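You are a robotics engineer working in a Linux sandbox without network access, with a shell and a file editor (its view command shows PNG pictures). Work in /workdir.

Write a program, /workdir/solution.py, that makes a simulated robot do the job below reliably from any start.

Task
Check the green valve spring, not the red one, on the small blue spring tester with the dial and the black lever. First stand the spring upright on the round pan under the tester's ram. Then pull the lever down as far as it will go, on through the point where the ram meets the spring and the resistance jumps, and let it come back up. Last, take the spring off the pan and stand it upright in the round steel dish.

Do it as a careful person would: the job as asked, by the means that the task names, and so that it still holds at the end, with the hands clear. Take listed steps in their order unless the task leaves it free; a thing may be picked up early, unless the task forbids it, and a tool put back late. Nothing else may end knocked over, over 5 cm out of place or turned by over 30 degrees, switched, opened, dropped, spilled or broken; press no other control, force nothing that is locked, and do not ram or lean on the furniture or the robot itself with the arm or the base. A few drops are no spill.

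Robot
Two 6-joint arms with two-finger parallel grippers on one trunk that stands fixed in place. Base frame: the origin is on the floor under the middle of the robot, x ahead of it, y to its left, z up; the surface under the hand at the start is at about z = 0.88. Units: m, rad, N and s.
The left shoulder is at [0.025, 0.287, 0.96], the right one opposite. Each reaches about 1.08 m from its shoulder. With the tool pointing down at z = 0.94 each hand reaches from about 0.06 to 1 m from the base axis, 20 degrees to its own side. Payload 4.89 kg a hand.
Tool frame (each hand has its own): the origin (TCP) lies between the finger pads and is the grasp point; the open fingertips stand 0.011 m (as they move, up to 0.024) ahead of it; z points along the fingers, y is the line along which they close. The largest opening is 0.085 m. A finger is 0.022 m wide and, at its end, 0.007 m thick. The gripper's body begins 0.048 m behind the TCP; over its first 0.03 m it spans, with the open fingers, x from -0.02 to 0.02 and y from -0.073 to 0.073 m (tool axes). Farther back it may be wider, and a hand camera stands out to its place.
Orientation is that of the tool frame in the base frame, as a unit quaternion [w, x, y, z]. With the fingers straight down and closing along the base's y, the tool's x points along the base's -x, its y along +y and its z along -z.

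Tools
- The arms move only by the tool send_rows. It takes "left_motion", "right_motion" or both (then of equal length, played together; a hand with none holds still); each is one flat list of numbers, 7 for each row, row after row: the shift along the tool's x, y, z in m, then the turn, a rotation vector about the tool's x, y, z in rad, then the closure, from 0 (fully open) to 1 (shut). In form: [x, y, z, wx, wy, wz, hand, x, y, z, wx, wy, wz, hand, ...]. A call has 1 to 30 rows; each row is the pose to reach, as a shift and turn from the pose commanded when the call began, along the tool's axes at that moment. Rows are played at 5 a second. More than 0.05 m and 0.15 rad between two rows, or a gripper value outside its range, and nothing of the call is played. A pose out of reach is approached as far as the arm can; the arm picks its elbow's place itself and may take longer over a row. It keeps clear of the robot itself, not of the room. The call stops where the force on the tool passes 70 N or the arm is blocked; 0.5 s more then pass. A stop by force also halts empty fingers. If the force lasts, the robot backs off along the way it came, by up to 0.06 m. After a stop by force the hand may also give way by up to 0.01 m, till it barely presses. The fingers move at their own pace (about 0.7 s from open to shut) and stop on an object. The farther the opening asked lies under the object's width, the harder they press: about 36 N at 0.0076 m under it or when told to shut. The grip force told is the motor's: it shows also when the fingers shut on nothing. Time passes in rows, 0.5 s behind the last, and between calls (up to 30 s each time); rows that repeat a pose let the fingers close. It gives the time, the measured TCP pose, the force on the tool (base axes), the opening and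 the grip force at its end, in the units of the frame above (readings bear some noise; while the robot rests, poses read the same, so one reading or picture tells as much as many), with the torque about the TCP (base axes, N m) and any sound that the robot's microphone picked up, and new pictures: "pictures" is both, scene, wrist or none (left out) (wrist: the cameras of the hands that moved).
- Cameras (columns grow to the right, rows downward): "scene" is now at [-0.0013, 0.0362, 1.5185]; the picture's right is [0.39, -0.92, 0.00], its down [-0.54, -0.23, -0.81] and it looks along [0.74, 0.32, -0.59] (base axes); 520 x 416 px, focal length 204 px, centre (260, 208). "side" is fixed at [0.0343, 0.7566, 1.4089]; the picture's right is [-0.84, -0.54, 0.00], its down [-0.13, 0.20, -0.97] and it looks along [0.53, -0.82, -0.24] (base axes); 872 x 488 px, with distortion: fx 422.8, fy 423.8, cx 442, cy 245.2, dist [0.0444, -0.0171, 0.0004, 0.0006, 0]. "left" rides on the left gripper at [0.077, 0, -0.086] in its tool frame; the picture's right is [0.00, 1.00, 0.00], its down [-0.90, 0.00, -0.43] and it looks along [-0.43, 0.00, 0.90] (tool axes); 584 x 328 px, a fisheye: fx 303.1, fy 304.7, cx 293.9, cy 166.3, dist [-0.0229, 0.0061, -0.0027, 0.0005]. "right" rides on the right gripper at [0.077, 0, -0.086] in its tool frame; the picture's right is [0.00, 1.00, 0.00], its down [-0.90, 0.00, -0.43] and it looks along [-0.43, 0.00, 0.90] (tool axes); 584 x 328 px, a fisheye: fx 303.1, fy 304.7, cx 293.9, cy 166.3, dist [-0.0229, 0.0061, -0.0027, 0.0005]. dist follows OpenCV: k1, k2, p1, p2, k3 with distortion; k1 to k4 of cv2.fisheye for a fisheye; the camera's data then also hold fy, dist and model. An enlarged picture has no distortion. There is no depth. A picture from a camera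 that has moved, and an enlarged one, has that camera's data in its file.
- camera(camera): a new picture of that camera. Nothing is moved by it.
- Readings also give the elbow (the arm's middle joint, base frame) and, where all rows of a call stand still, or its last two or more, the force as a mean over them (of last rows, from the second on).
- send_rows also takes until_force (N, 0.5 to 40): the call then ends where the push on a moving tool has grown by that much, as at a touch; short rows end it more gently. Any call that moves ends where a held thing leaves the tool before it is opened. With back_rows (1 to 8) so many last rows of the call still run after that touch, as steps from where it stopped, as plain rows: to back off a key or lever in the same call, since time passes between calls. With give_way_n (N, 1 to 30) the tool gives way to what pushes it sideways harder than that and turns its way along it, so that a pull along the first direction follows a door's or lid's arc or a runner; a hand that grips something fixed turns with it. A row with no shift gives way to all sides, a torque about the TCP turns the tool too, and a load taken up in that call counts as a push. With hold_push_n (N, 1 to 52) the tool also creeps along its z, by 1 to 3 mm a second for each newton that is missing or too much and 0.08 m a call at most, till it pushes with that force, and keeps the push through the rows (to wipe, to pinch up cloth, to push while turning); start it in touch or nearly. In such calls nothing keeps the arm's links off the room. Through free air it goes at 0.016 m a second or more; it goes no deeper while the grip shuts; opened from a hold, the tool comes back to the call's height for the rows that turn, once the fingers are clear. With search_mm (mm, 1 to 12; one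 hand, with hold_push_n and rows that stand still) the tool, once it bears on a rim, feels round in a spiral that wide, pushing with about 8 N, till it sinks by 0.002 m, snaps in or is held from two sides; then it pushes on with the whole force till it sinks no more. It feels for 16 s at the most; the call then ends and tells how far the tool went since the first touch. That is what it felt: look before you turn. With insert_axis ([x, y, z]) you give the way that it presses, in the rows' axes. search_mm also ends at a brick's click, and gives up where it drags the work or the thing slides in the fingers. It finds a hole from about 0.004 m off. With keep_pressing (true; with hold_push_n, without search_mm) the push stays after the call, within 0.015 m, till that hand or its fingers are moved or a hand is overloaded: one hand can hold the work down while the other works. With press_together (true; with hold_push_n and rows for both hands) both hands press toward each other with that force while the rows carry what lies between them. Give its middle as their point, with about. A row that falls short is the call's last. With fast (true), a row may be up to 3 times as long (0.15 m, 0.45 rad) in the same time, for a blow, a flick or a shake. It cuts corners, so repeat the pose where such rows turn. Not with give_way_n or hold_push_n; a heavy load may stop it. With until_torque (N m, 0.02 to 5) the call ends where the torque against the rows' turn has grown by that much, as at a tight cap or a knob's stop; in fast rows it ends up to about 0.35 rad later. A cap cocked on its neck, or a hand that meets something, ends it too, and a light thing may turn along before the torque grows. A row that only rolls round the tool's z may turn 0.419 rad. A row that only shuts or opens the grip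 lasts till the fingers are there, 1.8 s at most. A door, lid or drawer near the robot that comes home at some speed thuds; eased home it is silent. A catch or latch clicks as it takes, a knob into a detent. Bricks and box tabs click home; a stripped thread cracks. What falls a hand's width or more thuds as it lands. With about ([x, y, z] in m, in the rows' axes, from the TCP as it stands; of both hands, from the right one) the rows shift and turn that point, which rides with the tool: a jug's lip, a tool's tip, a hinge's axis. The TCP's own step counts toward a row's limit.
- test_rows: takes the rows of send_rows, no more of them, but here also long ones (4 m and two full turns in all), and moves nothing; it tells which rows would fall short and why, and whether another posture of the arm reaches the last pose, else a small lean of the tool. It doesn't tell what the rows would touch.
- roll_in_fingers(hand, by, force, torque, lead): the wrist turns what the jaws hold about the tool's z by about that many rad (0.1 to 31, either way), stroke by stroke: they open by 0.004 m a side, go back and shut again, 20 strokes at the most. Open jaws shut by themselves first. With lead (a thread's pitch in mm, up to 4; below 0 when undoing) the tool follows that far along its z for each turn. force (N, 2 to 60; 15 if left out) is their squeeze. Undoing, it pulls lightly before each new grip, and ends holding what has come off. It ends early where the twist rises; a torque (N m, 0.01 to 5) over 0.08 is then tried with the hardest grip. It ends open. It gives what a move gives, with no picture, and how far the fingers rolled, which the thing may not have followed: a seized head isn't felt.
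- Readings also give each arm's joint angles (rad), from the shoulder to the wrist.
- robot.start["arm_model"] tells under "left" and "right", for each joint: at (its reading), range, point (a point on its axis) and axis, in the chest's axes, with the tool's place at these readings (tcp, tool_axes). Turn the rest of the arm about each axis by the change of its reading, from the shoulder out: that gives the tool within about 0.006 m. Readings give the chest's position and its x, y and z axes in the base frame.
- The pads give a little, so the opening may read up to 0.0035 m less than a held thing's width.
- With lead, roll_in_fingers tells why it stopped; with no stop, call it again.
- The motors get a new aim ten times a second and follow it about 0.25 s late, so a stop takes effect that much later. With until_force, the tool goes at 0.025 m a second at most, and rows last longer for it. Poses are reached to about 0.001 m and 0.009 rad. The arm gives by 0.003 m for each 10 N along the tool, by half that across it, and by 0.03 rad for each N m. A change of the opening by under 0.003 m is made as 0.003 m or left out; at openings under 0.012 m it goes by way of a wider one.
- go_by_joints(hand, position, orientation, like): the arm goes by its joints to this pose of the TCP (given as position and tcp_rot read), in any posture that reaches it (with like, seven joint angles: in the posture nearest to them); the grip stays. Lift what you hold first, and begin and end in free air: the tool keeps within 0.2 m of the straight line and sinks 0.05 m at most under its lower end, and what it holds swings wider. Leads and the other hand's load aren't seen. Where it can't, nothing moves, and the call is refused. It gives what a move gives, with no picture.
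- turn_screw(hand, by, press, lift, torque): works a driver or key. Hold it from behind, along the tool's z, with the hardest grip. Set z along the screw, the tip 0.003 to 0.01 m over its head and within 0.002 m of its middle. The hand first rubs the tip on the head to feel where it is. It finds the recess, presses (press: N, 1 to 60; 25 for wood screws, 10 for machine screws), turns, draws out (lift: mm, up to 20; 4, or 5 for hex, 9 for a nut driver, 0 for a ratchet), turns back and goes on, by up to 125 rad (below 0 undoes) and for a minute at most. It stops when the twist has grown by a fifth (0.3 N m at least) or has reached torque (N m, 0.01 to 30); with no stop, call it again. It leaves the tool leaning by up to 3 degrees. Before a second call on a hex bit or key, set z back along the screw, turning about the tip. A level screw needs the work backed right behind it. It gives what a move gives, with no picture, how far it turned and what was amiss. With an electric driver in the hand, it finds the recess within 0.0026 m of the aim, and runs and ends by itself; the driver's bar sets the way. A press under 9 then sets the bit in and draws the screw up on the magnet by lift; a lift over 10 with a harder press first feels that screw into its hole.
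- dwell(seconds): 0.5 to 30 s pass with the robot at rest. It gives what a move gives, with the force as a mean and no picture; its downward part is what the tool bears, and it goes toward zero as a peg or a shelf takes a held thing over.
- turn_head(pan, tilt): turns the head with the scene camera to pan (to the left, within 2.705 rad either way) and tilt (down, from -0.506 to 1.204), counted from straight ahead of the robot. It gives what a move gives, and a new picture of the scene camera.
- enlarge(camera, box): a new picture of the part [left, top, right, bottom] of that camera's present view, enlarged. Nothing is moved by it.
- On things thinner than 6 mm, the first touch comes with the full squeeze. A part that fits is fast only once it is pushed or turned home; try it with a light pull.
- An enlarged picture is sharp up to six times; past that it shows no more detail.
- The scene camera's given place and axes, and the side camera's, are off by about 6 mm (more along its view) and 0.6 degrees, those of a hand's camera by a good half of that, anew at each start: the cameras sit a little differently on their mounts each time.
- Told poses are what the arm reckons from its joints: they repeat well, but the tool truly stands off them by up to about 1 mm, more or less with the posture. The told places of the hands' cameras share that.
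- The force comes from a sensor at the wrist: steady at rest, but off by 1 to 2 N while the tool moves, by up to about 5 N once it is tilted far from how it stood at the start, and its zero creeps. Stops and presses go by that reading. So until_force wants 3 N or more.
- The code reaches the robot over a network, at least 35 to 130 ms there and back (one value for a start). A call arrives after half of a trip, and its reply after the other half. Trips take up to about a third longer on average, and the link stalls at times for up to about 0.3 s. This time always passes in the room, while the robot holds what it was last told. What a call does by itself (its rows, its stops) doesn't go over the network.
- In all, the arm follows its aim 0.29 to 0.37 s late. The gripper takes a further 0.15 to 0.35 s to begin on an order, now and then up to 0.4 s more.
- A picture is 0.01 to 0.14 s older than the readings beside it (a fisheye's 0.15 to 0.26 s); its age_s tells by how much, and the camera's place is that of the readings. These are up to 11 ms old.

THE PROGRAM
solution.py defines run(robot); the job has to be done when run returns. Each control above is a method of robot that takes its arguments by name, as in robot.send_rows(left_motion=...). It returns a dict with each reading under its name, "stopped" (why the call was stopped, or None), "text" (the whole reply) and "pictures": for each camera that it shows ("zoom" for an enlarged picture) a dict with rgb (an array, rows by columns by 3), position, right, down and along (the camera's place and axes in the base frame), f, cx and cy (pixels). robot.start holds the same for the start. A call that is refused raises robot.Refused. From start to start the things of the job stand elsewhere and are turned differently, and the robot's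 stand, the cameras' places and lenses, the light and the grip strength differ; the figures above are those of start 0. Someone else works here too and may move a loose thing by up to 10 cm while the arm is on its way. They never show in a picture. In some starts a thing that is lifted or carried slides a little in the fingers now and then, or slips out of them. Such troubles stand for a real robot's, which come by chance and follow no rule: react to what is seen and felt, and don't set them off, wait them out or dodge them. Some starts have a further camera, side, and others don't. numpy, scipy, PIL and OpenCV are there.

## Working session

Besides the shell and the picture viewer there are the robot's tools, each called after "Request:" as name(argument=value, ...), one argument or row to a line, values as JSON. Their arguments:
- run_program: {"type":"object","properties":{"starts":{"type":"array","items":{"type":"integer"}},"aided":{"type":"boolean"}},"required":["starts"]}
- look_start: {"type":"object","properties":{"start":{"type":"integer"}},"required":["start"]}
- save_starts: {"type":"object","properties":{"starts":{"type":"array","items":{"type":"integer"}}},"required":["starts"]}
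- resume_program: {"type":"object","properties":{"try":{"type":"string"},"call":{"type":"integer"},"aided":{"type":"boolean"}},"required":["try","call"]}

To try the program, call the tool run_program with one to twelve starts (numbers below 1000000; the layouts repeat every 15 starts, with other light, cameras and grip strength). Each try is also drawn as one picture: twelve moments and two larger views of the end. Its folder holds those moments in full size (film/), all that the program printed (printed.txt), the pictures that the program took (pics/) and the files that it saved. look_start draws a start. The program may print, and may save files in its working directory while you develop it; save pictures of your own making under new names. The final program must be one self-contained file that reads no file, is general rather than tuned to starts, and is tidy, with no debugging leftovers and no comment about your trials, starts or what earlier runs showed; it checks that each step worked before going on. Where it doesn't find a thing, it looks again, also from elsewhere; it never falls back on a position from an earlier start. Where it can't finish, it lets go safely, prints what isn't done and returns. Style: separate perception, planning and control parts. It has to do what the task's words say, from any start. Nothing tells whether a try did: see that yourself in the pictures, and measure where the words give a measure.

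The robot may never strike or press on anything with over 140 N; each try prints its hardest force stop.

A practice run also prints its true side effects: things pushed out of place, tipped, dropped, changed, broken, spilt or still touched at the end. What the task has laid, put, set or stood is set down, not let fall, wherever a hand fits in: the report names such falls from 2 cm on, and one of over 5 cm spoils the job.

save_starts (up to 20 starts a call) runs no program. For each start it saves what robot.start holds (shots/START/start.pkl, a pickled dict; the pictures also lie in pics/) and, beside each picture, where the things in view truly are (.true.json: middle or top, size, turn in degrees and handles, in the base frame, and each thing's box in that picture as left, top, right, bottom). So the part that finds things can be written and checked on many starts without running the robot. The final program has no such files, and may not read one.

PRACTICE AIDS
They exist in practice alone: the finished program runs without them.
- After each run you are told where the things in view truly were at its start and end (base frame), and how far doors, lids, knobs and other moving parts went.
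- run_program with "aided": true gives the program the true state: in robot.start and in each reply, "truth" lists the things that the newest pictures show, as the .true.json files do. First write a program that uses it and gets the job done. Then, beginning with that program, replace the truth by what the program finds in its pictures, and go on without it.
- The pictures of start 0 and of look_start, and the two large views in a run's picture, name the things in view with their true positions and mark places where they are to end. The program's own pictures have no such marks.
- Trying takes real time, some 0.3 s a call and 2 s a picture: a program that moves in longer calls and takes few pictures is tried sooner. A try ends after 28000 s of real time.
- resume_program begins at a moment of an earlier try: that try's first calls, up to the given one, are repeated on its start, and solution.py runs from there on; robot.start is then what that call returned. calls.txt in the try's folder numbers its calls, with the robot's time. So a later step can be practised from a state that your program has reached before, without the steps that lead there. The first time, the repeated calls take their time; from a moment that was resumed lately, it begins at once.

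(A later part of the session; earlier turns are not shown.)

Request:
run_program(
  starts=[100,101,102,103,104,105,106,107,108,109,110,111],
)

```text
start 100: the program ran to its end; ended at 275 s after 122 calls; force stops 0; side effects: none; picture: runs/018_start100/film.png
truly, at the start (base frame, m): valve spring middle [0.563, -0.043, 0.897], turned -5.0 degrees; spring tester pan top [0.755, -0.05, 0.965], turned -90.0 degrees; spring tester lever middle [0.696, -0.096, 1.235], turned to -0.0 degrees (shut 0.0, open 75.0); parts dish top [0.628, 0.147, 0.894], turned -126.0 degrees
truly, at the end (base frame, m): valve spring middle [0.65, 0.18, 0.911], turned 9.0 degrees; spring tester pan top [0.755, -0.05, 0.965], turned -90.0 degrees; spring tester lever middle [0.696, -0.096, 1.235], turned to -0.0 degrees (shut 0.0, open 75.0); parts dish top [0.628, 0.147, 0.894], turned -126.0 degrees
truly, parts that move: spring tester lever turns from 0 (shut) to 75 (open) degrees: -0 at the start, -0 to 74.9 on the way, -0 at the end; first spring retainer slides from 0 (shut) to 16 (open) mm: -0 at the start, -0 to 16 on the way, -0 at the end; spring tester ram slides from 0 (shut) to 40 (open) mm: 0 at the start, 0 to 39.9 on the way, 0 at the end; second spring retainer slides from 0 (shut) to 16 (open) mm: -0 at the start, -0 to -0 on the way, -0 at the end; bearing heater lid turns from 0 (shut) to 100 (open) degrees: -0 at the start, -0 to -0 on the way, -0 at the end; spark test button slides from 0 (shut) to 4 (open) mm: -0 at the start, -0 to -0 on the way, -0 at the end; spark plug tester switch turns from 0 (shut) to 90 (open) degrees: 0 at the start, 0 to 0 on the way, 0 at the end; bearing heater switch turns from 0 (shut) to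 90 (open) degrees: 0 at the start, 0 to 0 on the way, 0 at the end
Done: the spring was tested and stands in the dish.

start 101: the program ran to its end; ended at 296 s after 140 calls; force stops 0; side effects: none; picture: runs/018_start101/film.png
truly, at the start (base frame, m): valve spring middle [0.629, 0.057, 0.897], turned 155.0 degrees; spring tester pan top [0.755, -0.05, 0.965], turned -90.0 degrees; spring tester lever middle [0.696, -0.096, 1.235], turned to -0.0 degrees (shut 0.0, open 75.0); parts dish top [0.579, 0.176, 0.894], turned -4.0 degrees
truly, at the end (base frame, m): valve spring middle [0.586, 0.187, 0.911], turned 93.0 degrees; spring tester pan top [0.755, -0.05, 0.965], turned -90.0 degrees; spring tester lever middle [0.696, -0.096, 1.235], turned to -0.0 degrees (shut 0.0, open 75.0); parts dish top [0.579, 0.176, 0.894], turned -4.0 degrees
truly, parts that move: spring tester lever turns from 0 (shut) to 75 (open) degrees: -0 at the start, -0 to 74.8 on the way, -0 at the end; second spring retainer slides from 0 (shut) to 16 (open) mm: -0 at the start, -0 to -0 on the way, -0 at the end; spring tester ram slides from 0 (shut) to 40 (open) mm: 0 at the start, 0 to 39.9 on the way, 0 at the end; first spring retainer slides from 0 (shut) to 16 (open) mm: -0 at the start, -0 to 16 on the way, -0 at the end; bearing heater lid turns from 0 (shut) to 100 (open) degrees: -0 at the start, -0 to -0 on the way, -0 at the end; bearing heater switch turns from 0 (shut) to 90 (open) degrees: 0 at the start, 0 to 0 on the way, 0 at the end; spark test button slides from 0 (shut) to 4 (open) mm: -0 at the start, -0 to -0 on the way, -0 at the end; spark plug tester switch turns from 0 (shut) to 90 (open) degrees: 0 at the start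, 0 to 0 on the way, 0 at the end
Setback: stopped in row 1 (right hand): the held thing left the tool; the commanded pose is now the measured one
Done: the spring was tested and stands in the dish.

start 102: the program ran to its end; ended at 292 s after 143 calls; force stops 0; side effects: none; picture: runs/018_start102/film.png
truly, at the start (base frame, m): valve spring middle [0.668, -0.323, 0.897], turned 83.0 degrees; spring tester pan top [0.755, -0.05, 0.965], turned -90.0 degrees; spring tester lever middle [0.696, -0.096, 1.235], turned to -0.0 degrees (shut 0.0, open 75.0); parts dish top [0.551, 0.085, 0.894], turned 27.0 degrees
truly, at the end (base frame, m): valve spring middle [0.561, 0.083, 0.911], turned 124.0 degrees; spring tester pan top [0.755, -0.05, 0.965], turned -90.0 degrees; spring tester lever middle [0.696, -0.096, 1.235], turned to -0.0 degrees (shut 0.0, open 75.0); parts dish top [0.551, 0.085, 0.894], turned 27.0 degrees
truly, parts that move: spring tester lever turns from 0 (shut) to 75 (open) degrees: -0 at the start, -0 to 75 on the way, -0 at the end; spring tester ram slides from 0 (shut) to 40 (open) mm: 0 at the start, 0 to 40 on the way, 0 at the end; first spring retainer slides from 0 (shut) to 16 (open) mm: -0 at the start, -0 to 16 on the way, -0 at the end; second spring retainer slides from 0 (shut) to 16 (open) mm: -0 at the start, -0 to -0 on the way, -0 at the end; bearing heater lid turns from 0 (shut) to 100 (open) degrees: -0 at the start, -0 to -0 on the way, -0 at the end; bearing heater switch turns from 0 (shut) to 90 (open) degrees: 0 at the start, 0 to 0 on the way, 0 at the end; spark test button slides from 0 (shut) to 4 (open) mm: -0 at the start, -0 to -0 on the way, -0 at the end; spark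 plug tester switch turns from 0 (shut) to 90 (open) degrees: 0 at the start, 0 to 0 on the way, 0 at the end
Done: the spring was tested and stands in the dish.

start 103: the program ran to its end; ended at 251 s after 118 calls; force stops 0; side effects: none; picture: runs/018_start103/film.png
truly, at the start (base frame, m): valve spring middle [0.535, -0.256, 0.897], turned -72.0 degrees; spring tester pan top [0.755, -0.05, 0.965], turned -90.0 degrees; spring tester lever middle [0.696, -0.096, 1.235], turned to -0.0 degrees (shut 0.0, open 75.0); parts dish top [0.557, 0.171, 0.894], turned 66.0 degrees
truly, at the end (base frame, m): valve spring middle [0.563, 0.181, 0.911], turned -22.0 degrees; spring tester pan top [0.755, -0.05, 0.965], turned -90.0 degrees; spring tester lever middle [0.696, -0.096, 1.235], turned to -0.0 degrees (shut 0.0, open 75.0); parts dish top [0.557, 0.171, 0.894], turned 66.0 degrees
truly, parts that move: spring tester lever turns from 0 (shut) to 75 (open) degrees: -0 at the start, -0 to 75 on the way, -0 at the end; spring tester ram slides from 0 (shut) to 40 (open) mm: 0 at the start, 0 to 40 on the way, 0 at the end; first spring retainer slides from 0 (shut) to 16 (open) mm: -0 at the start, -0 to 16 on the way, -0 at the end; second spring retainer slides from 0 (shut) to 16 (open) mm: -0 at the start, -0 to -0 on the way, -0 at the end; bearing heater lid turns from 0 (shut) to 100 (open) degrees: -0 at the start, -0 to -0 on the way, -0 at the end; bearing heater switch turns from 0 (shut) to 90 (open) degrees: 0 at the start, 0 to 0 on the way, 0 at the end; spark test button slides from 0 (shut) to 4 (open) mm: -0 at the start, -0 to -0 on the way, -0 at the end; spark plug tester hood turns from 0 (shut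) to 100 (open) degrees: -0 at the start, -0 to -0 on the way, -0 at the end
Done: the spring was tested and stands in the dish.

start 104: the program ran to its end; ended at 241 s after 116 calls; force stops 0; side effects: none; picture: runs/018_start104/film.png
truly, at the start (base frame, m): valve spring middle [0.697, -0.18, 0.897], turned -51.0 degrees; spring tester pan top [0.755, -0.05, 0.965], turned -90.0 degrees; spring tester lever middle [0.696, -0.096, 1.235], turned to -0.0 degrees (shut 0.0, open 75.0); parts dish top [0.518, 0.147, 0.894], turned -118.0 degrees
truly, at the end (base frame, m): valve spring middle [0.524, 0.158, 0.911], turned -1.0 degrees; spring tester pan top [0.755, -0.05, 0.965], turned -90.0 degrees; spring tester lever middle [0.696, -0.096, 1.235], turned to -0.0 degrees (shut 0.0, open 75.0); parts dish top [0.518, 0.147, 0.894], turned -118.0 degrees
truly, parts that move: spring tester lever turns from 0 (shut) to 75 (open) degrees: -0 at the start, -0 to 74.9 on the way, -0 at the end; spring tester ram slides from 0 (shut) to 40 (open) mm: 0 at the start, 0 to 39.9 on the way, 0 at the end; first spring retainer slides from 0 (shut) to 16 (open) mm: -0 at the start, -0 to 16 on the way, -0 at the end; second spring retainer slides from 0 (shut) to 16 (open) mm: -0 at the start, -0 to -0 on the way, -0 at the end; bearing heater lid turns from 0 (shut) to 100 (open) degrees: -0 at the start, -0 to -0 on the way, -0 at the end; bearing heater switch turns from 0 (shut) to 90 (open) degrees: 0 at the start, 0 to 0 on the way, 0 at the end; spark test button slides from 0 (shut) to 4 (open) mm: -0 at the start, -0 to -0 on the way, -0 at the end; spark plug tester hood turns from 0 (shut) to 100 (open) degrees: -0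 at the start, -0 to -0 on the way, -0 at the end
Done: the spring was tested and stands in the dish.

start 105: the program ran to its end; ended at 257 s after 118 calls; force stops 0; side effects: none; picture: runs/018_start105/film.png
truly, at the start (base frame, m): valve spring middle [0.58, -0.05, 0.897], turned -159.0 degrees; spring tester pan top [0.705, 0.1, 0.965], turned -90.0 degrees; spring tester lever middle [0.646, 0.054, 1.235], turned to -0.0 degrees (shut 0.0, open 75.0); parts dish top [0.548, 0.186, 0.894], turned 57.0 degrees
truly, at the end (base frame, m): valve spring middle [0.558, 0.185, 0.911], turned -130.0 degrees; spring tester pan top [0.705, 0.1, 0.965], turned -90.0 degrees; spring tester lever middle [0.646, 0.054, 1.235], turned to -0.0 degrees (shut 0.0, open 75.0); parts dish top [0.548, 0.186, 0.894], turned 57.0 degrees
truly, parts that move: spring tester lever turns from 0 (shut) to 75 (open) degrees: -0 at the start, -0 to 74.9 on the way, -0 at the end; spring tester ram slides from 0 (shut) to 40 (open) mm: 0 at the start, 0 to 39.9 on the way, 0 at the end; first spring retainer slides from 0 (shut) to 16 (open) mm: -0 at the start, -0 to 16 on the way, -0 at the end; second spring retainer slides from 0 (shut) to 16 (open) mm: -0 at the start, -0 to -0 on the way, -0 at the end; spark test button slides from 0 (shut) to 4 (open) mm: -0 at the start, -0 to -0 on the way, -0 at the end; spark plug tester switch turns from 0 (shut) to 90 (open) degrees: 0 at the start, 0 to 0 on the way, 0 at the end; spark plug tester hood turns from 0 (shut) to 100 (open) degrees: -0 at the start, -0 to -0 on the way, -0 at the end; plug cleaning button slides from 0 (shut) to 4 (open) mm: -0 at the start, -0 to -0 on the way,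 -0 at the end
Done: the spring was tested and stands in the dish.

start 106: the program ran to its end; ended at 257 s after 117 calls; force stops 0; side effects: none; picture: runs/018_start106/film.png
truly, at the start (base frame, m): valve spring middle [0.624, -0.144, 0.897], turned -59.0 degrees; spring tester pan top [0.755, -0.05, 0.965], turned -90.0 degrees; spring tester lever middle [0.696, -0.096, 1.235], turned to -0.0 degrees (shut 0.0, open 75.0); parts dish top [0.587, 0.121, 0.894], turned 27.0 degrees
truly, at the end (base frame, m): valve spring middle [0.599, 0.124, 0.911], turned -31.0 degrees; spring tester pan top [0.755, -0.05, 0.965], turned -90.0 degrees; spring tester lever middle [0.696, -0.096, 1.235], turned to -0.0 degrees (shut 0.0, open 75.0); parts dish top [0.587, 0.121, 0.894], turned 27.0 degrees
truly, parts that move: spring tester lever turns from 0 (shut) to 75 (open) degrees: -0 at the start, -0 to 74.8 on the way, -0 at the end; spring tester ram slides from 0 (shut) to 40 (open) mm: 0 at the start, 0 to 39.9 on the way, 0 at the end; first spring retainer slides from 0 (shut) to 16 (open) mm: -0 at the start, -0 to 16 on the way, -0 at the end; second spring retainer slides from 0 (shut) to 16 (open) mm: -0 at the start, -0 to -0 on the way, -0 at the end; bearing heater lid turns from 0 (shut) to 100 (open) degrees: -0 at the start, -0 to -0 on the way, -0 at the end; bearing heater switch turns from 0 (shut) to 90 (open) degrees: 0 at the start, 0 to 0 on the way, 0 at the end; spark test button slides from 0 (shut) to 4 (open) mm: -0 at the start, -0 to -0 on the way, -0 at the end; spark plug tester switch turns from 0 (shut) to 90 (open) degrees: 0 at the start, 0 to 0 on the way, 0 at the end
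Done: the spring was tested and stands in the dish.

start 107: the program ran to its end; ended at 245 s after 116 calls; force stops 0; side effects: none; picture: runs/018_start107/film.png
truly, at the start (base frame, m): valve spring middle [0.574, -0.129, 0.897], turned -161.0 degrees; spring tester pan top [0.755, -0.05, 0.965], turned -90.0 degrees; spring tester lever middle [0.696, -0.096, 1.235], turned to -0.0 degrees (shut 0.0, open 75.0); parts dish top [0.59, 0.014, 0.894], turned 110.0 degrees
truly, at the end (base frame, m): valve spring middle [0.598, 0.028, 0.911], turned -152.0 degrees; spring tester pan top [0.755, -0.05, 0.965], turned -90.0 degrees; spring tester lever middle [0.696, -0.096, 1.235], turned to -0.0 degrees (shut 0.0, open 75.0); parts dish top [0.59, 0.014, 0.894], turned 110.0 degrees
truly, parts that move: spring tester lever turns from 0 (shut) to 75 (open) degrees: -0 at the start, -0 to 75 on the way, -0 at the end; first spring retainer slides from 0 (shut) to 16 (open) mm: -0 at the start, -0 to 16 on the way, -0 at the end; spring tester ram slides from 0 (shut) to 40 (open) mm: 0 at the start, 0 to 40 on the way, 0 at the end; second spring retainer slides from 0 (shut) to 16 (open) mm: -0 at the start, -0 to -0 on the way, -0 at the end; bearing heater lid turns from 0 (shut) to 100 (open) degrees: -0 at the start, -0 to -0 on the way, -0 at the end; bearing heater switch turns from 0 (shut) to 90 (open) degrees: 0 at the start, 0 to 0 on the way, 0 at the end; spark test button slides from 0 (shut) to 4 (open) mm: -0 at the start, -0 to -0 on the way, -0 at the end; spark plug tester hood turns from 0 (shut) to 100 (open) degrees: -0 at the start, -0 to -0 on the way, -0 at the end
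Done: the spring was tested and stands in the dish.

start 108: the program ran to its end; ended at 242 s after 114 calls; force stops 0; side effects: none; picture: runs/018_start108/film.png
truly, at the start (base frame, m): valve spring middle [0.739, -0.222, 0.897], turned -130.0 degrees; spring tester pan top [0.755, -0.1, 0.965], turned -90.0 degrees; spring tester lever middle [0.696, -0.146, 1.235], turned to -0.0 degrees (shut 0.0, open 75.0); parts dish top [0.545, 0.029, 0.894], turned 18.0 degrees
truly, at the end (base frame, m): valve spring middle [0.551, 0.043, 0.911], turned -75.0 degrees; spring tester pan top [0.755, -0.1, 0.965], turned -90.0 degrees; spring tester lever middle [0.696, -0.146, 1.235], turned to -0.0 degrees (shut 0.0, open 75.0); parts dish top [0.545, 0.029, 0.894], turned 18.0 degrees
truly, parts that move: spring tester lever turns from 0 (shut) to 75 (open) degrees: -0 at the start, -0 to 74.9 on the way, -0 at the end; spring tester ram slides from 0 (shut) to 40 (open) mm: 0 at the start, 0 to 39.9 on the way, 0 at the end; first spring retainer slides from 0 (shut) to 16 (open) mm: -0 at the start, -0 to 16 on the way, -0 at the end; second spring retainer slides from 0 (shut) to 16 (open) mm: -0 at the start, -0 to -0 on the way, -0 at the end; spark test button slides from 0 (shut) to 4 (open) mm: -0 at the start, -0 to -0 on the way, -0 at the end; bearing heater lid turns from 0 (shut) to 100 (open) degrees: -0 at the start, -0 to -0 on the way, -0 at the end; bearing heater switch turns from 0 (shut) to 90 (open) degrees: 0 at the start, 0 to 0 on the way, 0 at the end; spark plug tester switch turns from 0 (shut) to 90 (open) degrees: 0 at the start, 0 to 0 on the way, 0 at the end
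Done: the spring was tested and stands in the dish.

start 109: the program ran to its end; ended at 261 s after 118 calls; force stops 0; side effects: none; picture: runs/018_start109/film.png
truly, at the start (base frame, m): valve spring middle [0.534, -0.211, 0.897], turned 8.0 degrees; spring tester pan top [0.755, -0.1, 0.965], turned -90.0 degrees; spring tester lever middle [0.696, -0.146, 1.235], turned to -0.0 degrees (shut 0.0, open 75.0); parts dish top [0.587, -0.087, 0.894], turned 164.0 degrees
truly, at the end (base frame, m): valve spring middle [0.6, -0.087, 0.911], turned 19.0 degrees; spring tester pan top [0.755, -0.1, 0.965], turned -90.0 degrees; spring tester lever middle [0.696, -0.146, 1.235], turned to -0.0 degrees (shut 0.0, open 75.0); parts dish top [0.587, -0.087, 0.894], turned 164.0 degrees
truly, parts that move: spring tester lever turns from 0 (shut) to 75 (open) degrees: -0 at the start, -0 to 75 on the way, -0 at the end; first spring retainer slides from 0 (shut) to 16 (open) mm: -0 at the start, -0 to 16 on the way, -0 at the end; spring tester ram slides from 0 (shut) to 40 (open) mm: 0 at the start, 0 to 40 on the way, 0 at the end; second spring retainer slides from 0 (shut) to 16 (open) mm: -0 at the start, -0 to -0 on the way, -0 at the end; spark test button slides from 0 (shut) to 4 (open) mm: -0 at the start, -0 to -0 on the way, -0 at the end; bearing heater lid turns from 0 (shut) to 100 (open) degrees: -0 at the start, -0 to -0 on the way, -0 at the end; bearing heater switch turns from 0 (shut) to 90 (open) degrees: 0 at the start, 0 to 0 on the way, 0 at the end; spark plug tester hood turns from 0 (shut) to 100 (open) degrees: -0 at the start, -0 to -0 on the way, -0 at the end
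Done: the spring was tested and stands in the dish.

start 110: the program ran to its end; ended at 281 s after 119 calls; force stops 0; side effects: none; picture: runs/018_start110/film.png
truly, at the start (base frame, m): valve spring middle [0.502, -0.095, 0.897], turned -30.0 degrees; spring tester pan top [0.705, 0.1, 0.965], turned -90.0 degrees; spring tester lever middle [0.646, 0.054, 1.235], turned to -0.0 degrees (shut 0.0, open 75.0); parts dish top [0.606, 0.281, 0.894], turned -89.0 degrees
truly, at the end (base frame, m): valve spring middle [0.618, 0.281, 0.911], turned 29.0 degrees; spring tester pan top [0.705, 0.1, 0.965], turned -90.0 degrees; spring tester lever middle [0.646, 0.054, 1.235], turned to -0.0 degrees (shut 0.0, open 75.0); parts dish top [0.606, 0.281, 0.894], turned -89.0 degrees
truly, parts that move: spring tester lever turns from 0 (shut) to 75 (open) degrees: -0 at the start, -0 to 75 on the way, -0 at the end; spring tester ram slides from 0 (shut) to 40 (open) mm: 0 at the start, 0 to 40 on the way, 0 at the end; first spring retainer slides from 0 (shut) to 16 (open) mm: -0 at the start, -0 to 16 on the way, -0 at the end; spark test button slides from 0 (shut) to 4 (open) mm: -0 at the start, -0 to -0 on the way, -0 at the end; spark plug tester switch turns from 0 (shut) to 90 (open) degrees: 0 at the start, 0 to 0 on the way, 0 at the end; spark plug tester hood turns from 0 (shut) to 100 (open) degrees: -0 at the start, -0 to -0 on the way, -0 at the end; plug cleaning button slides from 0 (shut) to 4 (open) mm: -0 at the start, -0 to -0 on the way, -0 at the end; second spring retainer slides from 0 (shut) to 16 (open) mm: -0 at the start, -0 to -0 on the way, -0 at the end
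Done: the spring was tested and stands in the dish.

start 111: the program ran to its end; ended at 384 s after 207 calls; force stops 0; side effects: none; picture: runs/018_start111/film.png
truly, at the start (base frame, m): valve spring middle [0.383, -0.634, 0.897], turned 133.0 degrees; spring tester pan top [0.569, -0.569, 0.965], turned -135.0 degrees; spring tester lever middle [0.495, -0.56, 1.235], turned to -0.0 degrees (shut 0.0, open 75.0); parts dish top [0.511, -0.322, 0.894], turned 3.0 degrees
truly, at the end (base frame, m): valve spring middle [0.569, -0.57, 0.982], turned 170.0 degrees; spring tester pan top [0.569, -0.569, 0.965], turned -135.0 degrees; spring tester lever middle [0.495, -0.56, 1.235], turned to -0.0 degrees (shut 0.0, open 75.0); parts dish top [0.511, -0.322, 0.894], turned 3.0 degrees
truly, parts that move: spring tester lever turns from 0 (shut) to 75 (open) degrees: -0 at the start, -0 to 74.5 on the way, -0 at the end; spring tester ram slides from 0 (shut) to 40 (open) mm: 0 at the start, 0 to 39.7 on the way, 0 at the end; second spring retainer slides from 0 (shut) to 16 (open) mm: -0 at the start, -0 to -0 on the way, -0 at the end; first spring retainer slides from 0 (shut) to 16 (open) mm: -0 at the start, -0 to 16 on the way, -0 at the end; spark test button slides from 0 (shut) to 4 (open) mm: -0 at the start, -0 to -0 on the way, -0 at the end; bearing heater lid turns from 0 (shut) to 100 (open) degrees: -0 at the start, -0 to -0 on the way, -0 at the end; bearing heater switch turns from 0 (shut) to 90 (open) degrees: 0 at the start, 0 to 0 on the way, 0 at the end; spark plug tester switch turns from 0 (shut) to 90 (open) degrees: 0 at the start, 0 to 0 on the way, 0 at the end
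Setback: the lever's stop was not felt
Setback on the way back: the hand fell short of its pose
Setback: the lever's stop was not felt
Setback on the way back: the hand fell short of its pose
Setback: the lever's stop was not felt
Setback: the lever's stop was not felt
Stopped: too many setbacks. Not done: pull the lever and let it come back up; stand the spring in the dish; take the hand away
```

```bash
cd /workdir && grep -n "aim\|lever\|clasp\|Setback\|miss" runs/018_start111/log.txt | sed 's/  */ /g' | cut -c1-120 | sed -n '2,4p;10,42p'; echo; grep "aim" runs/018_start110/log.txt | sed 's/  */ /g' | cut -c1-100 | sed -n '12,26p'
```

```text
35:[ 46 76.2] lever 0.5s at [ 0.477 -0.543 1.278] z [-0.35 0.35 -0.87] y [ 0.71 0.71 -0. ] open 56 worth -4.1 q5 1.5
37:[ 52 98.5] clasp True 0.0255 22.1 F [2.2 1.1 0.6]
38:[ 53 100.6] aim 8.0 is 8.0 [0.1 1.1 1.7] T [ 0.17 0.08 -0.06] 0.0255
44:[ 59 111.4] aim 46.0 is 45.5 [3. 1.6 2.3] T [-0.11 0.05 0.06] 0.0255
45:[ 60 112.9] aim 49.0 is 48.5 [3. 2.9 2.3] T [-0.12 -0.03 0.05] 0.0255
46:[ 61 114.4] aim 52.0 is 51.5 [4.7 2.1 1.7] T [-0.01 -0.09 -0.03] 0.0255
47:[ 62 115.9] aim 55.0 is 54.1 [5.1 2.8 2.2] T [ 0.04 -0.05 -0.1 ] 0.0255
48:[ 63 117.3] aim 58.0 is 57.1 [4.4 4. 3. ] T [-0.15 0.19 -0.06] 0.0255
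49:[ 64 118.8] aim 61.0 is 60.0 [5.5 4.9 5. ] T [-0.05 -0.12 -0.02] 0.0255
50:[ 65 120.3] aim 64.0 is 62.9 [4.7 4.8 7. ] T [-0.25 0.09 -0.1 ] 0.0255
51:[ 66 121.7] aim 67.0 is 65.8 [6.8 6.3 4.9] T [-0.02 -0.11 -0.05] 0.0255
52:[ 67 123.2] aim 70.0 is 68.5 [6. 6.8 6.3] T [-0.09 -0.19 -0.1 ] 0.0255
53:[ 68 124.5] aim 71.5 is 70.0 [5.3 7.3 7.4] T [-0.22 0.05 -0.16] 0.0255
54:[ 69 125.8] aim 73.0 is 71.4 [5.7 7.4 5.1] T [-0.18 -0.06 -0.14] 0.0255
55:[ 70 127.0] aim 74.5 is 72.8 [4.8 7.1 6.4] T [-0.13 0.11 -0.13] 0.0255
56:[ 71 128.3] aim 75.5 is 73.8 [7.7 8.2 5.6] T [-0.14 -0.2 -0.17] 0.0255
57:[ 72 129.6] aim 76.5 is 74.2 [ 6.6 11.7 5.4] T [-0.15 -0.19 -0.14] 0.0255
58:[ 73 130.9] aim 77.5 is 74.7 [ 7. 16.7 5.5] T [-0.19 -0.16 -0.16] 0.0255
59:[ 74 132.1] aim 78.5 is 75.7 [ 5.7 17. 5.5] T [-0.2 -0.05 -0.16] 0.0255
60:[ 75 133.5] aim 79.5 is 76.5 [ 2.8 17.1 5.6] T [-0.15 -0.08 -0.17] 0.0255
61:[ 76 134.8] aim 80.5 is 77.7 [ 3.3 17. 5.9] T [-0.26 -0.07 -0.21] 0.0252
62:[ 77 136.1] aim 81.5 is 78.4 [ 1.7 17.1 5.7] T [-0.23 -0.03 -0.23] 0.0252
63:[ 78 137.3] aim 82.5 is 80.4 [1.5 9.8 4.9] T [-0.11 -0.25 -0.06] 0.0269
64:[ 79 138.6] aim 83.5 is 82.0 [0.1 7.3 6.9] T [-0.09 0.17 -0.12] 0.0269
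65:[ 80 141.9] aim 63.5 is 63.1 [ 2.2 -0.1 4.1] T [ 0.13 0.36 -0.13] 0.0269
66:[ 81 145.1] aim 43.5 is 43.4 [ 0.1 -1.7 2.4] T [0.15 0.2 0.03] 0.0269
67:[ 82 148.4] aim 23.5 is 23.6 [ 0. -1.6 0.7] T [0.29 0.09 0.03] 0.0269
68:[ 83 150.5] aim 15.5 is 15.6 [-1.4 -0.8 0.7] T [ 0.27 -0.01 0.28] 0.0269
69:[ 84 152.6] aim 7.5 is 8.7 [ -0.5 -10.1 -0.4] T [ 0.3 -0.05 0.13] 0.0263
70:[ 85 154.4] aim 1.0 is 3.5 [ 6.3 -17.9 -2.1] T [ 0.28 -0.11 -0.08] 0.0252
71:[ 85 154.4] Setback: the lever's stop was not felt
72:[ 87 159.6] move miss (array([0.0029, 0.0011, 0.0074]), array([0.002 , 0.0058, 0.0013])) [-0.6 -1. 0.3] [-0.654 0.538
73:[ 87 159.6] Setback on the way back: the hand fell short of its pose
77:[ 90 159.6] lever 0.7s at [ 0.477 -0.543 1.278] z [-0.35 0.35 -0.87] y [ 0.71 0.71 -0. ] open 56 worth 0.3 q5 1.5
79:[ 93 173.7] clasp True 0.0255 21.7 F [-1.6 -2.8 0.4]
80:[ 94 175.8] aim 8.0 is 7.9 [0.1 0.6 3.6] T [ 0.1 0.13 -0.01] 0.0255

[ 65 147.5] aim 61.0 is 60.4 [6.4 3.5 1.6] T [-0.25 0.33 -0.15] 0.0252
[ 66 149.0] aim 64.0 is 63.4 [5.7 3. 0.9] T [-0.08 0.36 0.08] 0.0252
[ 67 150.6] aim 67.0 is 66.2 [8.8 4.3 0.5] T [-0.26 0.26 0.12] 0.0252
[ 68 152.1] aim 70.0 is 69.2 [ 8.3 4.3 -0.1] T [-0.24 0.07 0.22] 0.0252
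[ 69 153.4] aim 71.5 is 70.8 [8.9 4.4 0. ] T [0.18 0.21 0.4 ] 0.0252
[ 70 154.8] aim 73.0 is 72.1 [8.8 4.1 1.3] T [-0.12 0.34 -0.02] 0.0252
[ 71 156.1] aim 74.0 is 73.1 [8.5 4. 0.7] T [-0.17 0.29 0.13] 0.0252
[ 72 157.4] aim 75.0 is 74.2 [7.2 4.7 1.2] T [-0.29 0.28 -0.17] 0.0252
[ 73 158.8] aim 76.0 is 74.7 [6.7 9.6 0.7] T [-0.35 0.56 0.3 ] 0.0252
[ 74 160.1] aim 77.0 is 75.1 [ 8. 13. -1.1] T [-0.23 0.85 0.31] 0.0256
[ 75 161.4] aim 78.0 is 75.4 [ 4.4 20.3 -1. ] T [-0.24 0.99 0.33] 0.0256
[ 76 164.7] aim 58.0 is 57.4 [2.8 2.1 0.2] T [-0.26 0.36 -0.23] 0.0252
[ 77 168.1] aim 38.0 is 37.6 [ 2.1 0.7 -1.5] T [ 0.12 0.29 -0.27] 0.0252
[ 78 171.4] aim 18.0 is 17.7 [ 0.7 2.1 -3.3] T [-0.04 0.26 0.04] 0.0252
[ 79 173.5] aim 10.0 is 9.6 [ 1.9 1.9 -2.1] T [ 0.31 0.45 -0.1 ] 0.0252
```

```bash
cd /workdir && ls && wc -l src/* && grep -n "class LeverStroke" -A170 src/e_control.py
```

```text
build.sh
dbg.sh
dev
lg.sh
mont.py
pics
runs
shots
solution.py
src
start0
summ.py
v
  209 src/a_geometry.py
  119 src/b_shapes.py
  327 src/c_perception.py
  314 src/c_things.py
   46 src/c_world.py
   58 src/c_zeyes.py
  432 src/d_planning.py
  548 src/e_control.py
 2053 total
484:class LeverStroke:
485-    """Takes a gripped lever down to its stop and back along its arc."""
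486-
487-    def __init__(self, hand, tester, angle):
488-        self.hand, self.tester, self.aim = hand, tester, angle
489-        self.grip = inverse(tester @ lever_swing(angle)) @ hand.pose
490-        self.rest_force = hand.force
491-
492-    def _spoke(self, tool):
493-        return apply(inverse(self.tester), [tool[:3, 3]])[0] - PIVOT
494-
495-    @property
496-    def angle(self):
497-        return angle_about(-Y, self.grip[:3, 3] - PIVOT, self._spoke(self.hand.pose))
498-
499-    @property
500-    def load(self):
501-        """The force on the hand along the lever, against the pull, and along the pivot."""
502-        axes = self.tester[:3, :3] @ turn(-Y, self.angle)
503-        return (self.hand.force - self.rest_force) @ axes @ np.column_stack(
504-            [LEVER_REST, np.cross(Y, LEVER_REST), Y])
505-
506-    def turn_to(self, aim):
507-        aims = np.linspace(self.aim, aim, int(abs(aim - self.aim) / (2 * DEG)) + 2)[1:]
508-        steps = inverse(lever_swing(self.aim) @ self.grip) @ lever_swing(aims) @ self.grip
509-        stopped = self.hand.step(np.vstack([steps, steps[-1:], steps[-1:]]))
510-        self.aim = self.angle if stopped else aim
511-        if stopped:
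512-            raise Setback(stopped)
513-
514-    def down(self):
515-        """Pull on through the spring's resistance till the lever stands against its stop."""
516-        while self.angle < LEVER_TRAVEL - 3.5 * DEG:
517-            if self.load[1] > 52 or self.aim > self.angle + 10 * DEG:
518-                raise Setback("the lever is blocked short of its stop")
519-            stride = 8 if self.aim < 36 * DEG else 3 if self.aim < 69 * DEG else 1.5
520-            self.turn_to(self.aim + stride * DEG)
521-        at_stop = min(self.load[1] + 13, 60)
522-        while self.load[1] < at_stop:
523-            if self.angle > LEVER_TRAVEL + 6 * DEG:
524-                raise Setback("the lever's stop was not felt")
525-            self.turn_to(self.aim + 1 * DEG)
526-
527-    def up(self):
528-        """Guide the lever back till it is all but home."""
529-        while self.aim > 1.1 * DEG and self.load[1] > -12:
530-            self.turn_to(max(self.aim - (20 if self.aim > 25 * DEG else 8) * DEG, 1 * DEG))
531-
532-
533-def run(robot):
534-    job = Job(robot)
535-    steps = [("find the tester and the dish", job.begin),
536-             ("stand the green spring on the pan", lambda: job.bring_spring(pan_goals, is_on_pan)),
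537-             ("pull the lever and let it come back up", lambda: job.attempt(job.test_spring, 4)),
538-             ("stand the spring in the dish", lambda: job.bring_spring(dish_goals, is_in_dish)),
539-             ("take the hand away", lambda: job.attempt(job.park, 3))]
540-    for index, (_, step) in enumerate(steps):
541-        try:
542-            step()
543-        except (Stuck, robot.Refused) as reason:
544-            if job.world is not None and job.world.clutter is not None:
545-                job.make_safe()
546-            print(f"Stopped: {reason}. Not done:", "; ".join(name for name, _ in steps[index:]))
547-            return
548-    print("Done: the spring was tested and stands in the dish.")
```

```bash
cd /workdir && grep -n -i "lever\|aim" runs/018_start111/log.txt | head -120 | cut -c1-220
```

```text
35:[ 46  76.2] lever 0.5s at [ 0.477 -0.543  1.278] z [-0.35  0.35 -0.87] y [ 0.71  0.71 -0.  ] open 56 worth -4.1 q5 1.5
38:[ 53 100.6]   aim 8.0 is 8.0 [0.1 1.1 1.7] T [ 0.17  0.08 -0.06] 0.0255
39:[ 54 102.7]   aim 16.0 is 15.8 [2.3 0.7 1. ] T [ 0.27 -0.07 -0.06] 0.0255
40:[ 55 104.8]   aim 24.0 is 23.8 [2.2 1.1 0.9] T [ 0.27 -0.13  0.  ] 0.0255
41:[ 56 106.6]   aim 32.0 is 31.7 [3.2 1.6 1.7] T [-0.03 -0.18  0.  ] 0.0255
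42:[ 57 108.5]   aim 40.0 is 39.7 [2.9 0.3 3.4] T [-0.08  0.11  0.05] 0.0255
43:[ 58 110.0]   aim 43.0 is 42.6 [2.4 1.1 2.4] T [0.   0.09 0.12] 0.0255
44:[ 59 111.4]   aim 46.0 is 45.5 [3.  1.6 2.3] T [-0.11  0.05  0.06] 0.0255
45:[ 60 112.9]   aim 49.0 is 48.5 [3.  2.9 2.3] T [-0.12 -0.03  0.05] 0.0255
46:[ 61 114.4]   aim 52.0 is 51.5 [4.7 2.1 1.7] T [-0.01 -0.09 -0.03] 0.0255
47:[ 62 115.9]   aim 55.0 is 54.1 [5.1 2.8 2.2] T [ 0.04 -0.05 -0.1 ] 0.0255
48:[ 63 117.3]   aim 58.0 is 57.1 [4.4 4.  3. ] T [-0.15  0.19 -0.06] 0.0255
49:[ 64 118.8]   aim 61.0 is 60.0 [5.5 4.9 5. ] T [-0.05 -0.12 -0.02] 0.0255
50:[ 65 120.3]   aim 64.0 is 62.9 [4.7 4.8 7. ] T [-0.25  0.09 -0.1 ] 0.0255
51:[ 66 121.7]   aim 67.0 is 65.8 [6.8 6.3 4.9] T [-0.02 -0.11 -0.05] 0.0255
52:[ 67 123.2]   aim 70.0 is 68.5 [6.  6.8 6.3] T [-0.09 -0.19 -0.1 ] 0.0255
53:[ 68 124.5]   aim 71.5 is 70.0 [5.3 7.3 7.4] T [-0.22  0.05 -0.16] 0.0255
54:[ 69 125.8]   aim 73.0 is 71.4 [5.7 7.4 5.1] T [-0.18 -0.06 -0.14] 0.0255
55:[ 70 127.0]   aim 74.5 is 72.8 [4.8 7.1 6.4] T [-0.13  0.11 -0.13] 0.0255
56:[ 71 128.3]   aim 75.5 is 73.8 [7.7 8.2 5.6] T [-0.14 -0.2  -0.17] 0.0255
57:[ 72 129.6]   aim 76.5 is 74.2 [ 6.6 11.7  5.4] T [-0.15 -0.19 -0.14] 0.0255
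58:[ 73 130.9]   aim 77.5 is 74.7 [ 7.  16.7  5.5] T [-0.19 -0.16 -0.16] 0.0255
59:[ 74 132.1]   aim 78.5 is 75.7 [ 5.7 17.   5.5] T [-0.2  -0.05 -0.16] 0.0255
60:[ 75 133.5]   aim 79.5 is 76.5 [ 2.8 17.1  5.6] T [-0.15 -0.08 -0.17] 0.0255
61:[ 76 134.8]   aim 80.5 is 77.7 [ 3.3 17.   5.9] T [-0.26 -0.07 -0.21] 0.0252
62:[ 77 136.1]   aim 81.5 is 78.4 [ 1.7 17.1  5.7] T [-0.23 -0.03 -0.23] 0.0252
63:[ 78 137.3]   aim 82.5 is 80.4 [1.5 9.8 4.9] T [-0.11 -0.25 -0.06] 0.0269
64:[ 79 138.6]   aim 83.5 is 82.0 [0.1 7.3 6.9] T [-0.09  0.17 -0.12] 0.0269
65:[ 80 141.9]   aim 63.5 is 63.1 [ 2.2 -0.1  4.1] T [ 0.13  0.36 -0.13] 0.0269
66:[ 81 145.1]   aim 43.5 is 43.4 [ 0.1 -1.7  2.4] T [0.15 0.2  0.03] 0.0269
67:[ 82 148.4]   aim 23.5 is 23.6 [ 0.  -1.6  0.7] T [0.29 0.09 0.03] 0.0269
68:[ 83 150.5]   aim 15.5 is 15.6 [-1.4 -0.8  0.7] T [ 0.27 -0.01  0.28] 0.0269
69:[ 84 152.6]   aim 7.5 is 8.7 [ -0.5 -10.1  -0.4] T [ 0.3  -0.05  0.13] 0.0263
70:[ 85 154.4]   aim 1.0 is 3.5 [  6.3 -17.9  -2.1] T [ 0.28 -0.11 -0.08] 0.0252
71:[ 85 154.4] Setback: the lever's stop was not felt
77:[ 90 159.6] lever 0.7s at [ 0.477 -0.543  1.278] z [-0.35  0.35 -0.87] y [ 0.71  0.71 -0.  ] open 56 worth 0.3 q5 1.5
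80:[ 94 175.8]   aim 8.0 is 7.9 [0.1 0.6 3.6] T [ 0.1   0.13 -0.01] 0.0255
81:[ 95 177.8]   aim 16.0 is 15.7 [-0.7  1.1  3.5] T [0.08 0.14 0.11] 0.0255
82:[ 96 179.9]   aim 24.0 is 23.7 [2.4 2.2 4. ] T [ 0.04 -0.01 -0.09] 0.0255
83:[ 97 181.8]   aim 32.0 is 31.8 [1.7 0.8 4.6] T [-0.05  0.14  0.14] 0.0255
84:[ 98 183.7]   aim 40.0 is 39.7 [3.2 1.8 3.7] T [ 0.06 -0.01  0.06] 0.0255
85:[ 99 185.1]   aim 43.0 is 42.6 [3.9 1.2 4.1] T [-0.08  0.11 -0.15] 0.0255
86:[100 186.6]   aim 46.0 is 45.6 [4.6 1.5 3.3] T [ 0.13 -0.01  0.11] 0.0255
87:[101 188.1]   aim 49.0 is 48.5 [6.6 2.6 3.7] T [-0.06  0.02 -0.07] 0.0255
88:[102 189.6]   aim 52.0 is 51.4 [5.  2.8 3.1] T [0.06 0.04 0.01] 0.0255
89:[103 191.0]   aim 55.0 is 54.3 [4.8 3.1 4.2] T [-0.12  0.08 -0.19] 0.0255
90:[104 192.5]   aim 58.0 is 57.1 [6.9 4.6 6.7] T [ 0.03  0.05 -0.13] 0.0255
91:[105 194.0]   aim 61.0 is 60.1 [5.1 4.6 6.5] T [-0.1   0.08 -0.13] 0.0255
92:[106 195.4]   aim 64.0 is 63.2 [7.2 5.9 7.6] T [-0.22  0.09 -0.08] 0.0255
93:[107 196.9]   aim 67.0 is 66.1 [6.  6.7 7.4] T [-0.27  0.08 -0.12] 0.0255
94:[108 198.4]   aim 70.0 is 68.7 [7.8 7.1 6.4] T [-0.08  0.01 -0.16] 0.0255
95:[109 199.7]   aim 71.5 is 70.3 [7.2 7.4 7.2] T [-0.12  0.13 -0.1 ] 0.0255
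96:[110 200.9]   aim 73.0 is 71.8 [7.1 8.4 6.1] T [-0.13 -0.12 -0.13] 0.0255
97:[111 202.2]   aim 74.0 is 72.7 [8.4 8.3 6.7] T [-0.25  0.13 -0.2 ] 0.0255
98:[112 203.5]   aim 75.0 is 73.8 [9.7 9.4 6.8] T [-0.32 -0.11 -0.25] 0.0255
99:[113 204.8]   aim 76.0 is 74.2 [ 9.8 13.5  6.2] T [-0.22 -0.01 -0.11] 0.0255
100:[114 206.0]   aim 77.0 is 74.6 [ 8.6 16.   5.9] T [-0.25 -0.13 -0.12] 0.0255
101:[115 207.3]   aim 78.0 is 75.5 [ 6.7 17.1  5.9] T [-0.22 -0.11 -0.11] 0.0255
102:[116 208.6]   aim 79.0 is 76.4 [ 4.7 15.7  6.9] T [-0.31 -0.15 -0.08] 0.0255
103:[117 209.9]   aim 80.0 is 77.5 [ 1.6 16.6  6.3] T [-0.21 -0.01 -0.14] 0.0252
104:[118 211.1]   aim 81.0 is 78.6 [ 2.4 18.4  6.8] T [-0.2  -0.04 -0.16] 0.0252
105:[119 212.4]   aim 82.0 is 81.0 [-0.4  7.8  5.6] T [-0.1   0.02  0.05] 0.026
106:[120 215.7]   aim 62.0 is 61.8 [1.6 2.  4.3] T [-0.1   0.22 -0.18] 0.0263
107:[121 218.9]   aim 42.0 is 42.0 [-2.7 -0.5  3.3] T [0.06 0.14 0.01] 0.0263
108:[122 222.2]   aim 22.0 is 22.0 [-6.2 -0.4  3.8] T [0.09 0.27 0.01] 0.0263
109:[123 224.3]   aim 14.0 is 14.2 [-5.6  0.6  5. ] T [0.21 0.09 0.01] 0.0263
110:[124 226.4]   aim 6.0 is 8.3 [ -1.9 -20.7   2.7] T [ 0.09  0.05 -0.03] 0.0255
111:[124 226.4] Setback: the lever's stop was not felt
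117:[129 232.4] lever 0.5s at [ 0.477 -0.543  1.278] z [-0.35  0.35 -0.87] y [ 0.71  0.71 -0.  ] open 56 worth 0.4 q5 1.5
120:[133 248.5]   aim 8.0 is 7.8 [ 1.7 -0.1 -0.7] T [ 0.14 -0.28  0.01] 0.0255
121:[134 250.5]   aim 16.0 is 15.7 [ 1.2 -0.2  1.1] T [0.05 0.01 0.15] 0.0255
122:[135 252.6]   aim 24.0 is 23.6 [ 1.6 -0.4  0.5] T [ 0.32 -0.11 -0.05] 0.0255
123:[136 254.5]   aim 32.0 is 31.6 [ 4.  -1.2  1.4] T [ 0.14 -0.06 -0.01] 0.0255
124:[137 256.3]   aim 40.0 is 39.7 [ 2.9 -1.2  2. ] T [0.16 0.04 0.02] 0.0255
125:[138 257.8]   aim 43.0 is 42.6 [ 4.8 -1.5  1.9] T [-0.23  0.2  -0.02] 0.0255
126:[139 259.3]   aim 46.0 is 45.5 [ 5.5 -1.2  2.4] T [-0.25 -0.07  0.05] 0.0255
127:[140 260.8]   aim 49.0 is 48.5 [5.9 0.3 0.8] T [ 0.15 -0.04 -0.07] 0.0255
128:[141 262.4]   aim 52.0 is 51.5 [4.5 1.  2. ] T [ 0.06 -0.01 -0.04] 0.0255
129:[142 263.9]   aim 55.0 is 54.2 [8.1 0.1 1.9] T [-0.19  0.27 -0.06] 0.0255
130:[143 265.4]   aim 58.0 is 57.0 [7.7 1.7 1.1] T [-0.06 -0.08 -0.14] 0.0255
131:[144 266.9]   aim 61.0 is 60.1 [5.5 2.1 1. ] T [-0.11  0.06 -0.13] 0.0255
132:[145 268.3]   aim 64.0 is 63.0 [7.3 3.2 2.3] T [-0.15  0.    0.01] 0.0255
133:[146 269.8]   aim 67.0 is 65.7 [8.3 3.6 4.1] T [-0.21 -0.04 -0.13] 0.0255
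134:[147 271.3]   aim 70.0 is 68.7 [7.4 4.2 5.5] T [-0.29  0.03 -0.16] 0.0255
135:[148 272.5]   aim 71.5 is 70.2 [7.1 5.5 4.6] T [ 0.02 -0.05 -0.15] 0.0255
136:[149 273.8]   aim 73.0 is 71.7 [8.6 6.2 4.4] T [-0.06  0.04 -0.11] 0.0255
137:[150 275.1]   aim 74.0 is 72.6 [9.  6.6 4.7] T [-0.28  0.05 -0.19] 0.0255
138:[151 276.4]   aim 75.0 is 73.6 [9.6 7.5 4.2] T [-0.28 -0.11 -0.15] 0.0255
139:[152 277.6]   aim 76.0 is 74.1 [9.5 8.1 4.2] T [-0.16 -0.05 -0.11] 0.0255
140:[153 278.9]   aim 77.0 is 74.6 [11.7 13.   4. ] T [-0.25 -0.11 -0.22] 0.0255
141:[154 280.2]   aim 78.0 is 75.4 [ 9.6 15.1  4.1] T [-0.27 -0.08 -0.11] 0.0255
142:[155 281.4]   aim 79.0 is 76.3 [ 5.7 15.5  4.5] T [-0.26 -0.09 -0.11] 0.0255
143:[156 282.7]   aim 80.0 is 77.3 [ 5.6 15.1  3.5] T [-0.25 -0.11  0.  ] 0.0255
144:[157 284.0]   aim 81.0 is 78.2 [ 4.  16.1  4. ] T [-0.29 -0.02 -0.21] 0.0252
145:[158 285.2]   aim 82.0 is 79.4 [ 1.5 14.3  3.7] T [-0.25 -0.04 -0.09] 0.0255
146:[159 286.5]   aim 83.0 is 81.9 [0.7 5.4 5.7] T [-0.16  0.2  -0.11] 0.0269
147:[160 289.8]   aim 63.0 is 62.7 [-1.8 -1.4  3.3] T [ 0.17  0.39 -0.13] 0.0269
148:[161 293.1]   aim 43.0 is 43.0 [-4.2 -3.   2.3] T [0.15 0.26 0.  ] 0.0269
149:[162 296.3]   aim 23.0 is 23.1 [-5.1 -3.7  0.7] T [0.28 0.18 0.27] 0.0269
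150:[163 298.4]   aim 15.0 is 15.1 [-6.2 -3.4  0.4] T [0.32 0.1  0.23] 0.0269
151:[164 300.5]   aim 7.0 is 8.6 [ -2.6 -16.7  -1.5] T [ 0.13 -0.24  0.04] 0.026
152:[164 300.5] Setback: the lever's stop was not felt
156:[169 306.5] lever 0.6s at [ 0.477 -0.543  1.278] z [-0.35  0.35 -0.87] y [ 0.71  0.71 -0.  ] open 56 worth 0.4 q5 1.5
159:[173 322.8]   aim 8.0 is 7.8 [3.7 1.1 2.8] T [ 0.06 -0.1  -0.08] 0.0255
160:[174 324.9]   aim 16.0 is 15.9 [2.  0.6 3. ] T [ 0.22 -0.09 -0.13] 0.0255
161:[175 326.9]   aim 24.0 is 23.7 [5.6 0.6 3.9] T [-0.08  0.17  0.11] 0.0255
162:[176 328.8]   aim 32.0 is 31.8 [4.7 0.8 4.1] T [-0.15  0.24 -0.01] 0.0255
163:[177 330.7]   aim 40.0 is 39.8 [4.3 1.9 5.1] T [-0.08  0.21  0.07] 0.0255
164:[178 332.2]   aim 43.0 is 42.9 [7.6 0.7 3.6] T [-0.1   0.19 -0.03] 0.0255
165:[179 333.8]   aim 46.0 is 45.7 [7.5 1.3 4.6] T [-0.16  0.24  0.02] 0.0255
166:[180 335.2]   aim 49.0 is 48.7 [8.8 1.3 3.4] T [-0.27  0.21 -0.06] 0.0255
167:[181 336.7]   aim 52.0 is 51.6 [7.7 2.6 4.3] T [-0.03  0.07 -0.06] 0.0255
168:[182 338.2]   aim 55.0 is 54.5 [7.  3.9 3.9] T [-0.03  0.07 -0.04] 0.0255
169:[183 339.7]   aim 58.0 is 57.3 [7.6 4.  2.9] T [ 0.08 -0.07 -0.1 ] 0.0255
170:[184 341.1]   aim 61.0 is 60.3 [8.1 4.4 3.5] T [-0.23 -0.06 -0.09] 0.0255
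171:[185 342.6]   aim 64.0 is 63.2 [6.9 5.9 4.9] T [-0.2   0.19 -0.18] 0.0255
172:[186 344.1]   aim 67.0 is 66.0 [8.4 6.3 2.6] T [-0.06 -0.09 -0.12] 0.0255
173:[187 345.6]   aim 70.0 is 69.0 [8.1 6.1 3.4] T [-0.09 -0.05 -0.15] 0.0255
174:[188 346.8]   aim 71.5 is 70.3 [7.9 6.9 4.9] T [-0.25  0.09 -0.12] 0.0255
175:[189 348.1]   aim 73.0 is 71.8 [7.  7.6 4.8] T [-0.24  0.1  -0.11] 0.0255
```

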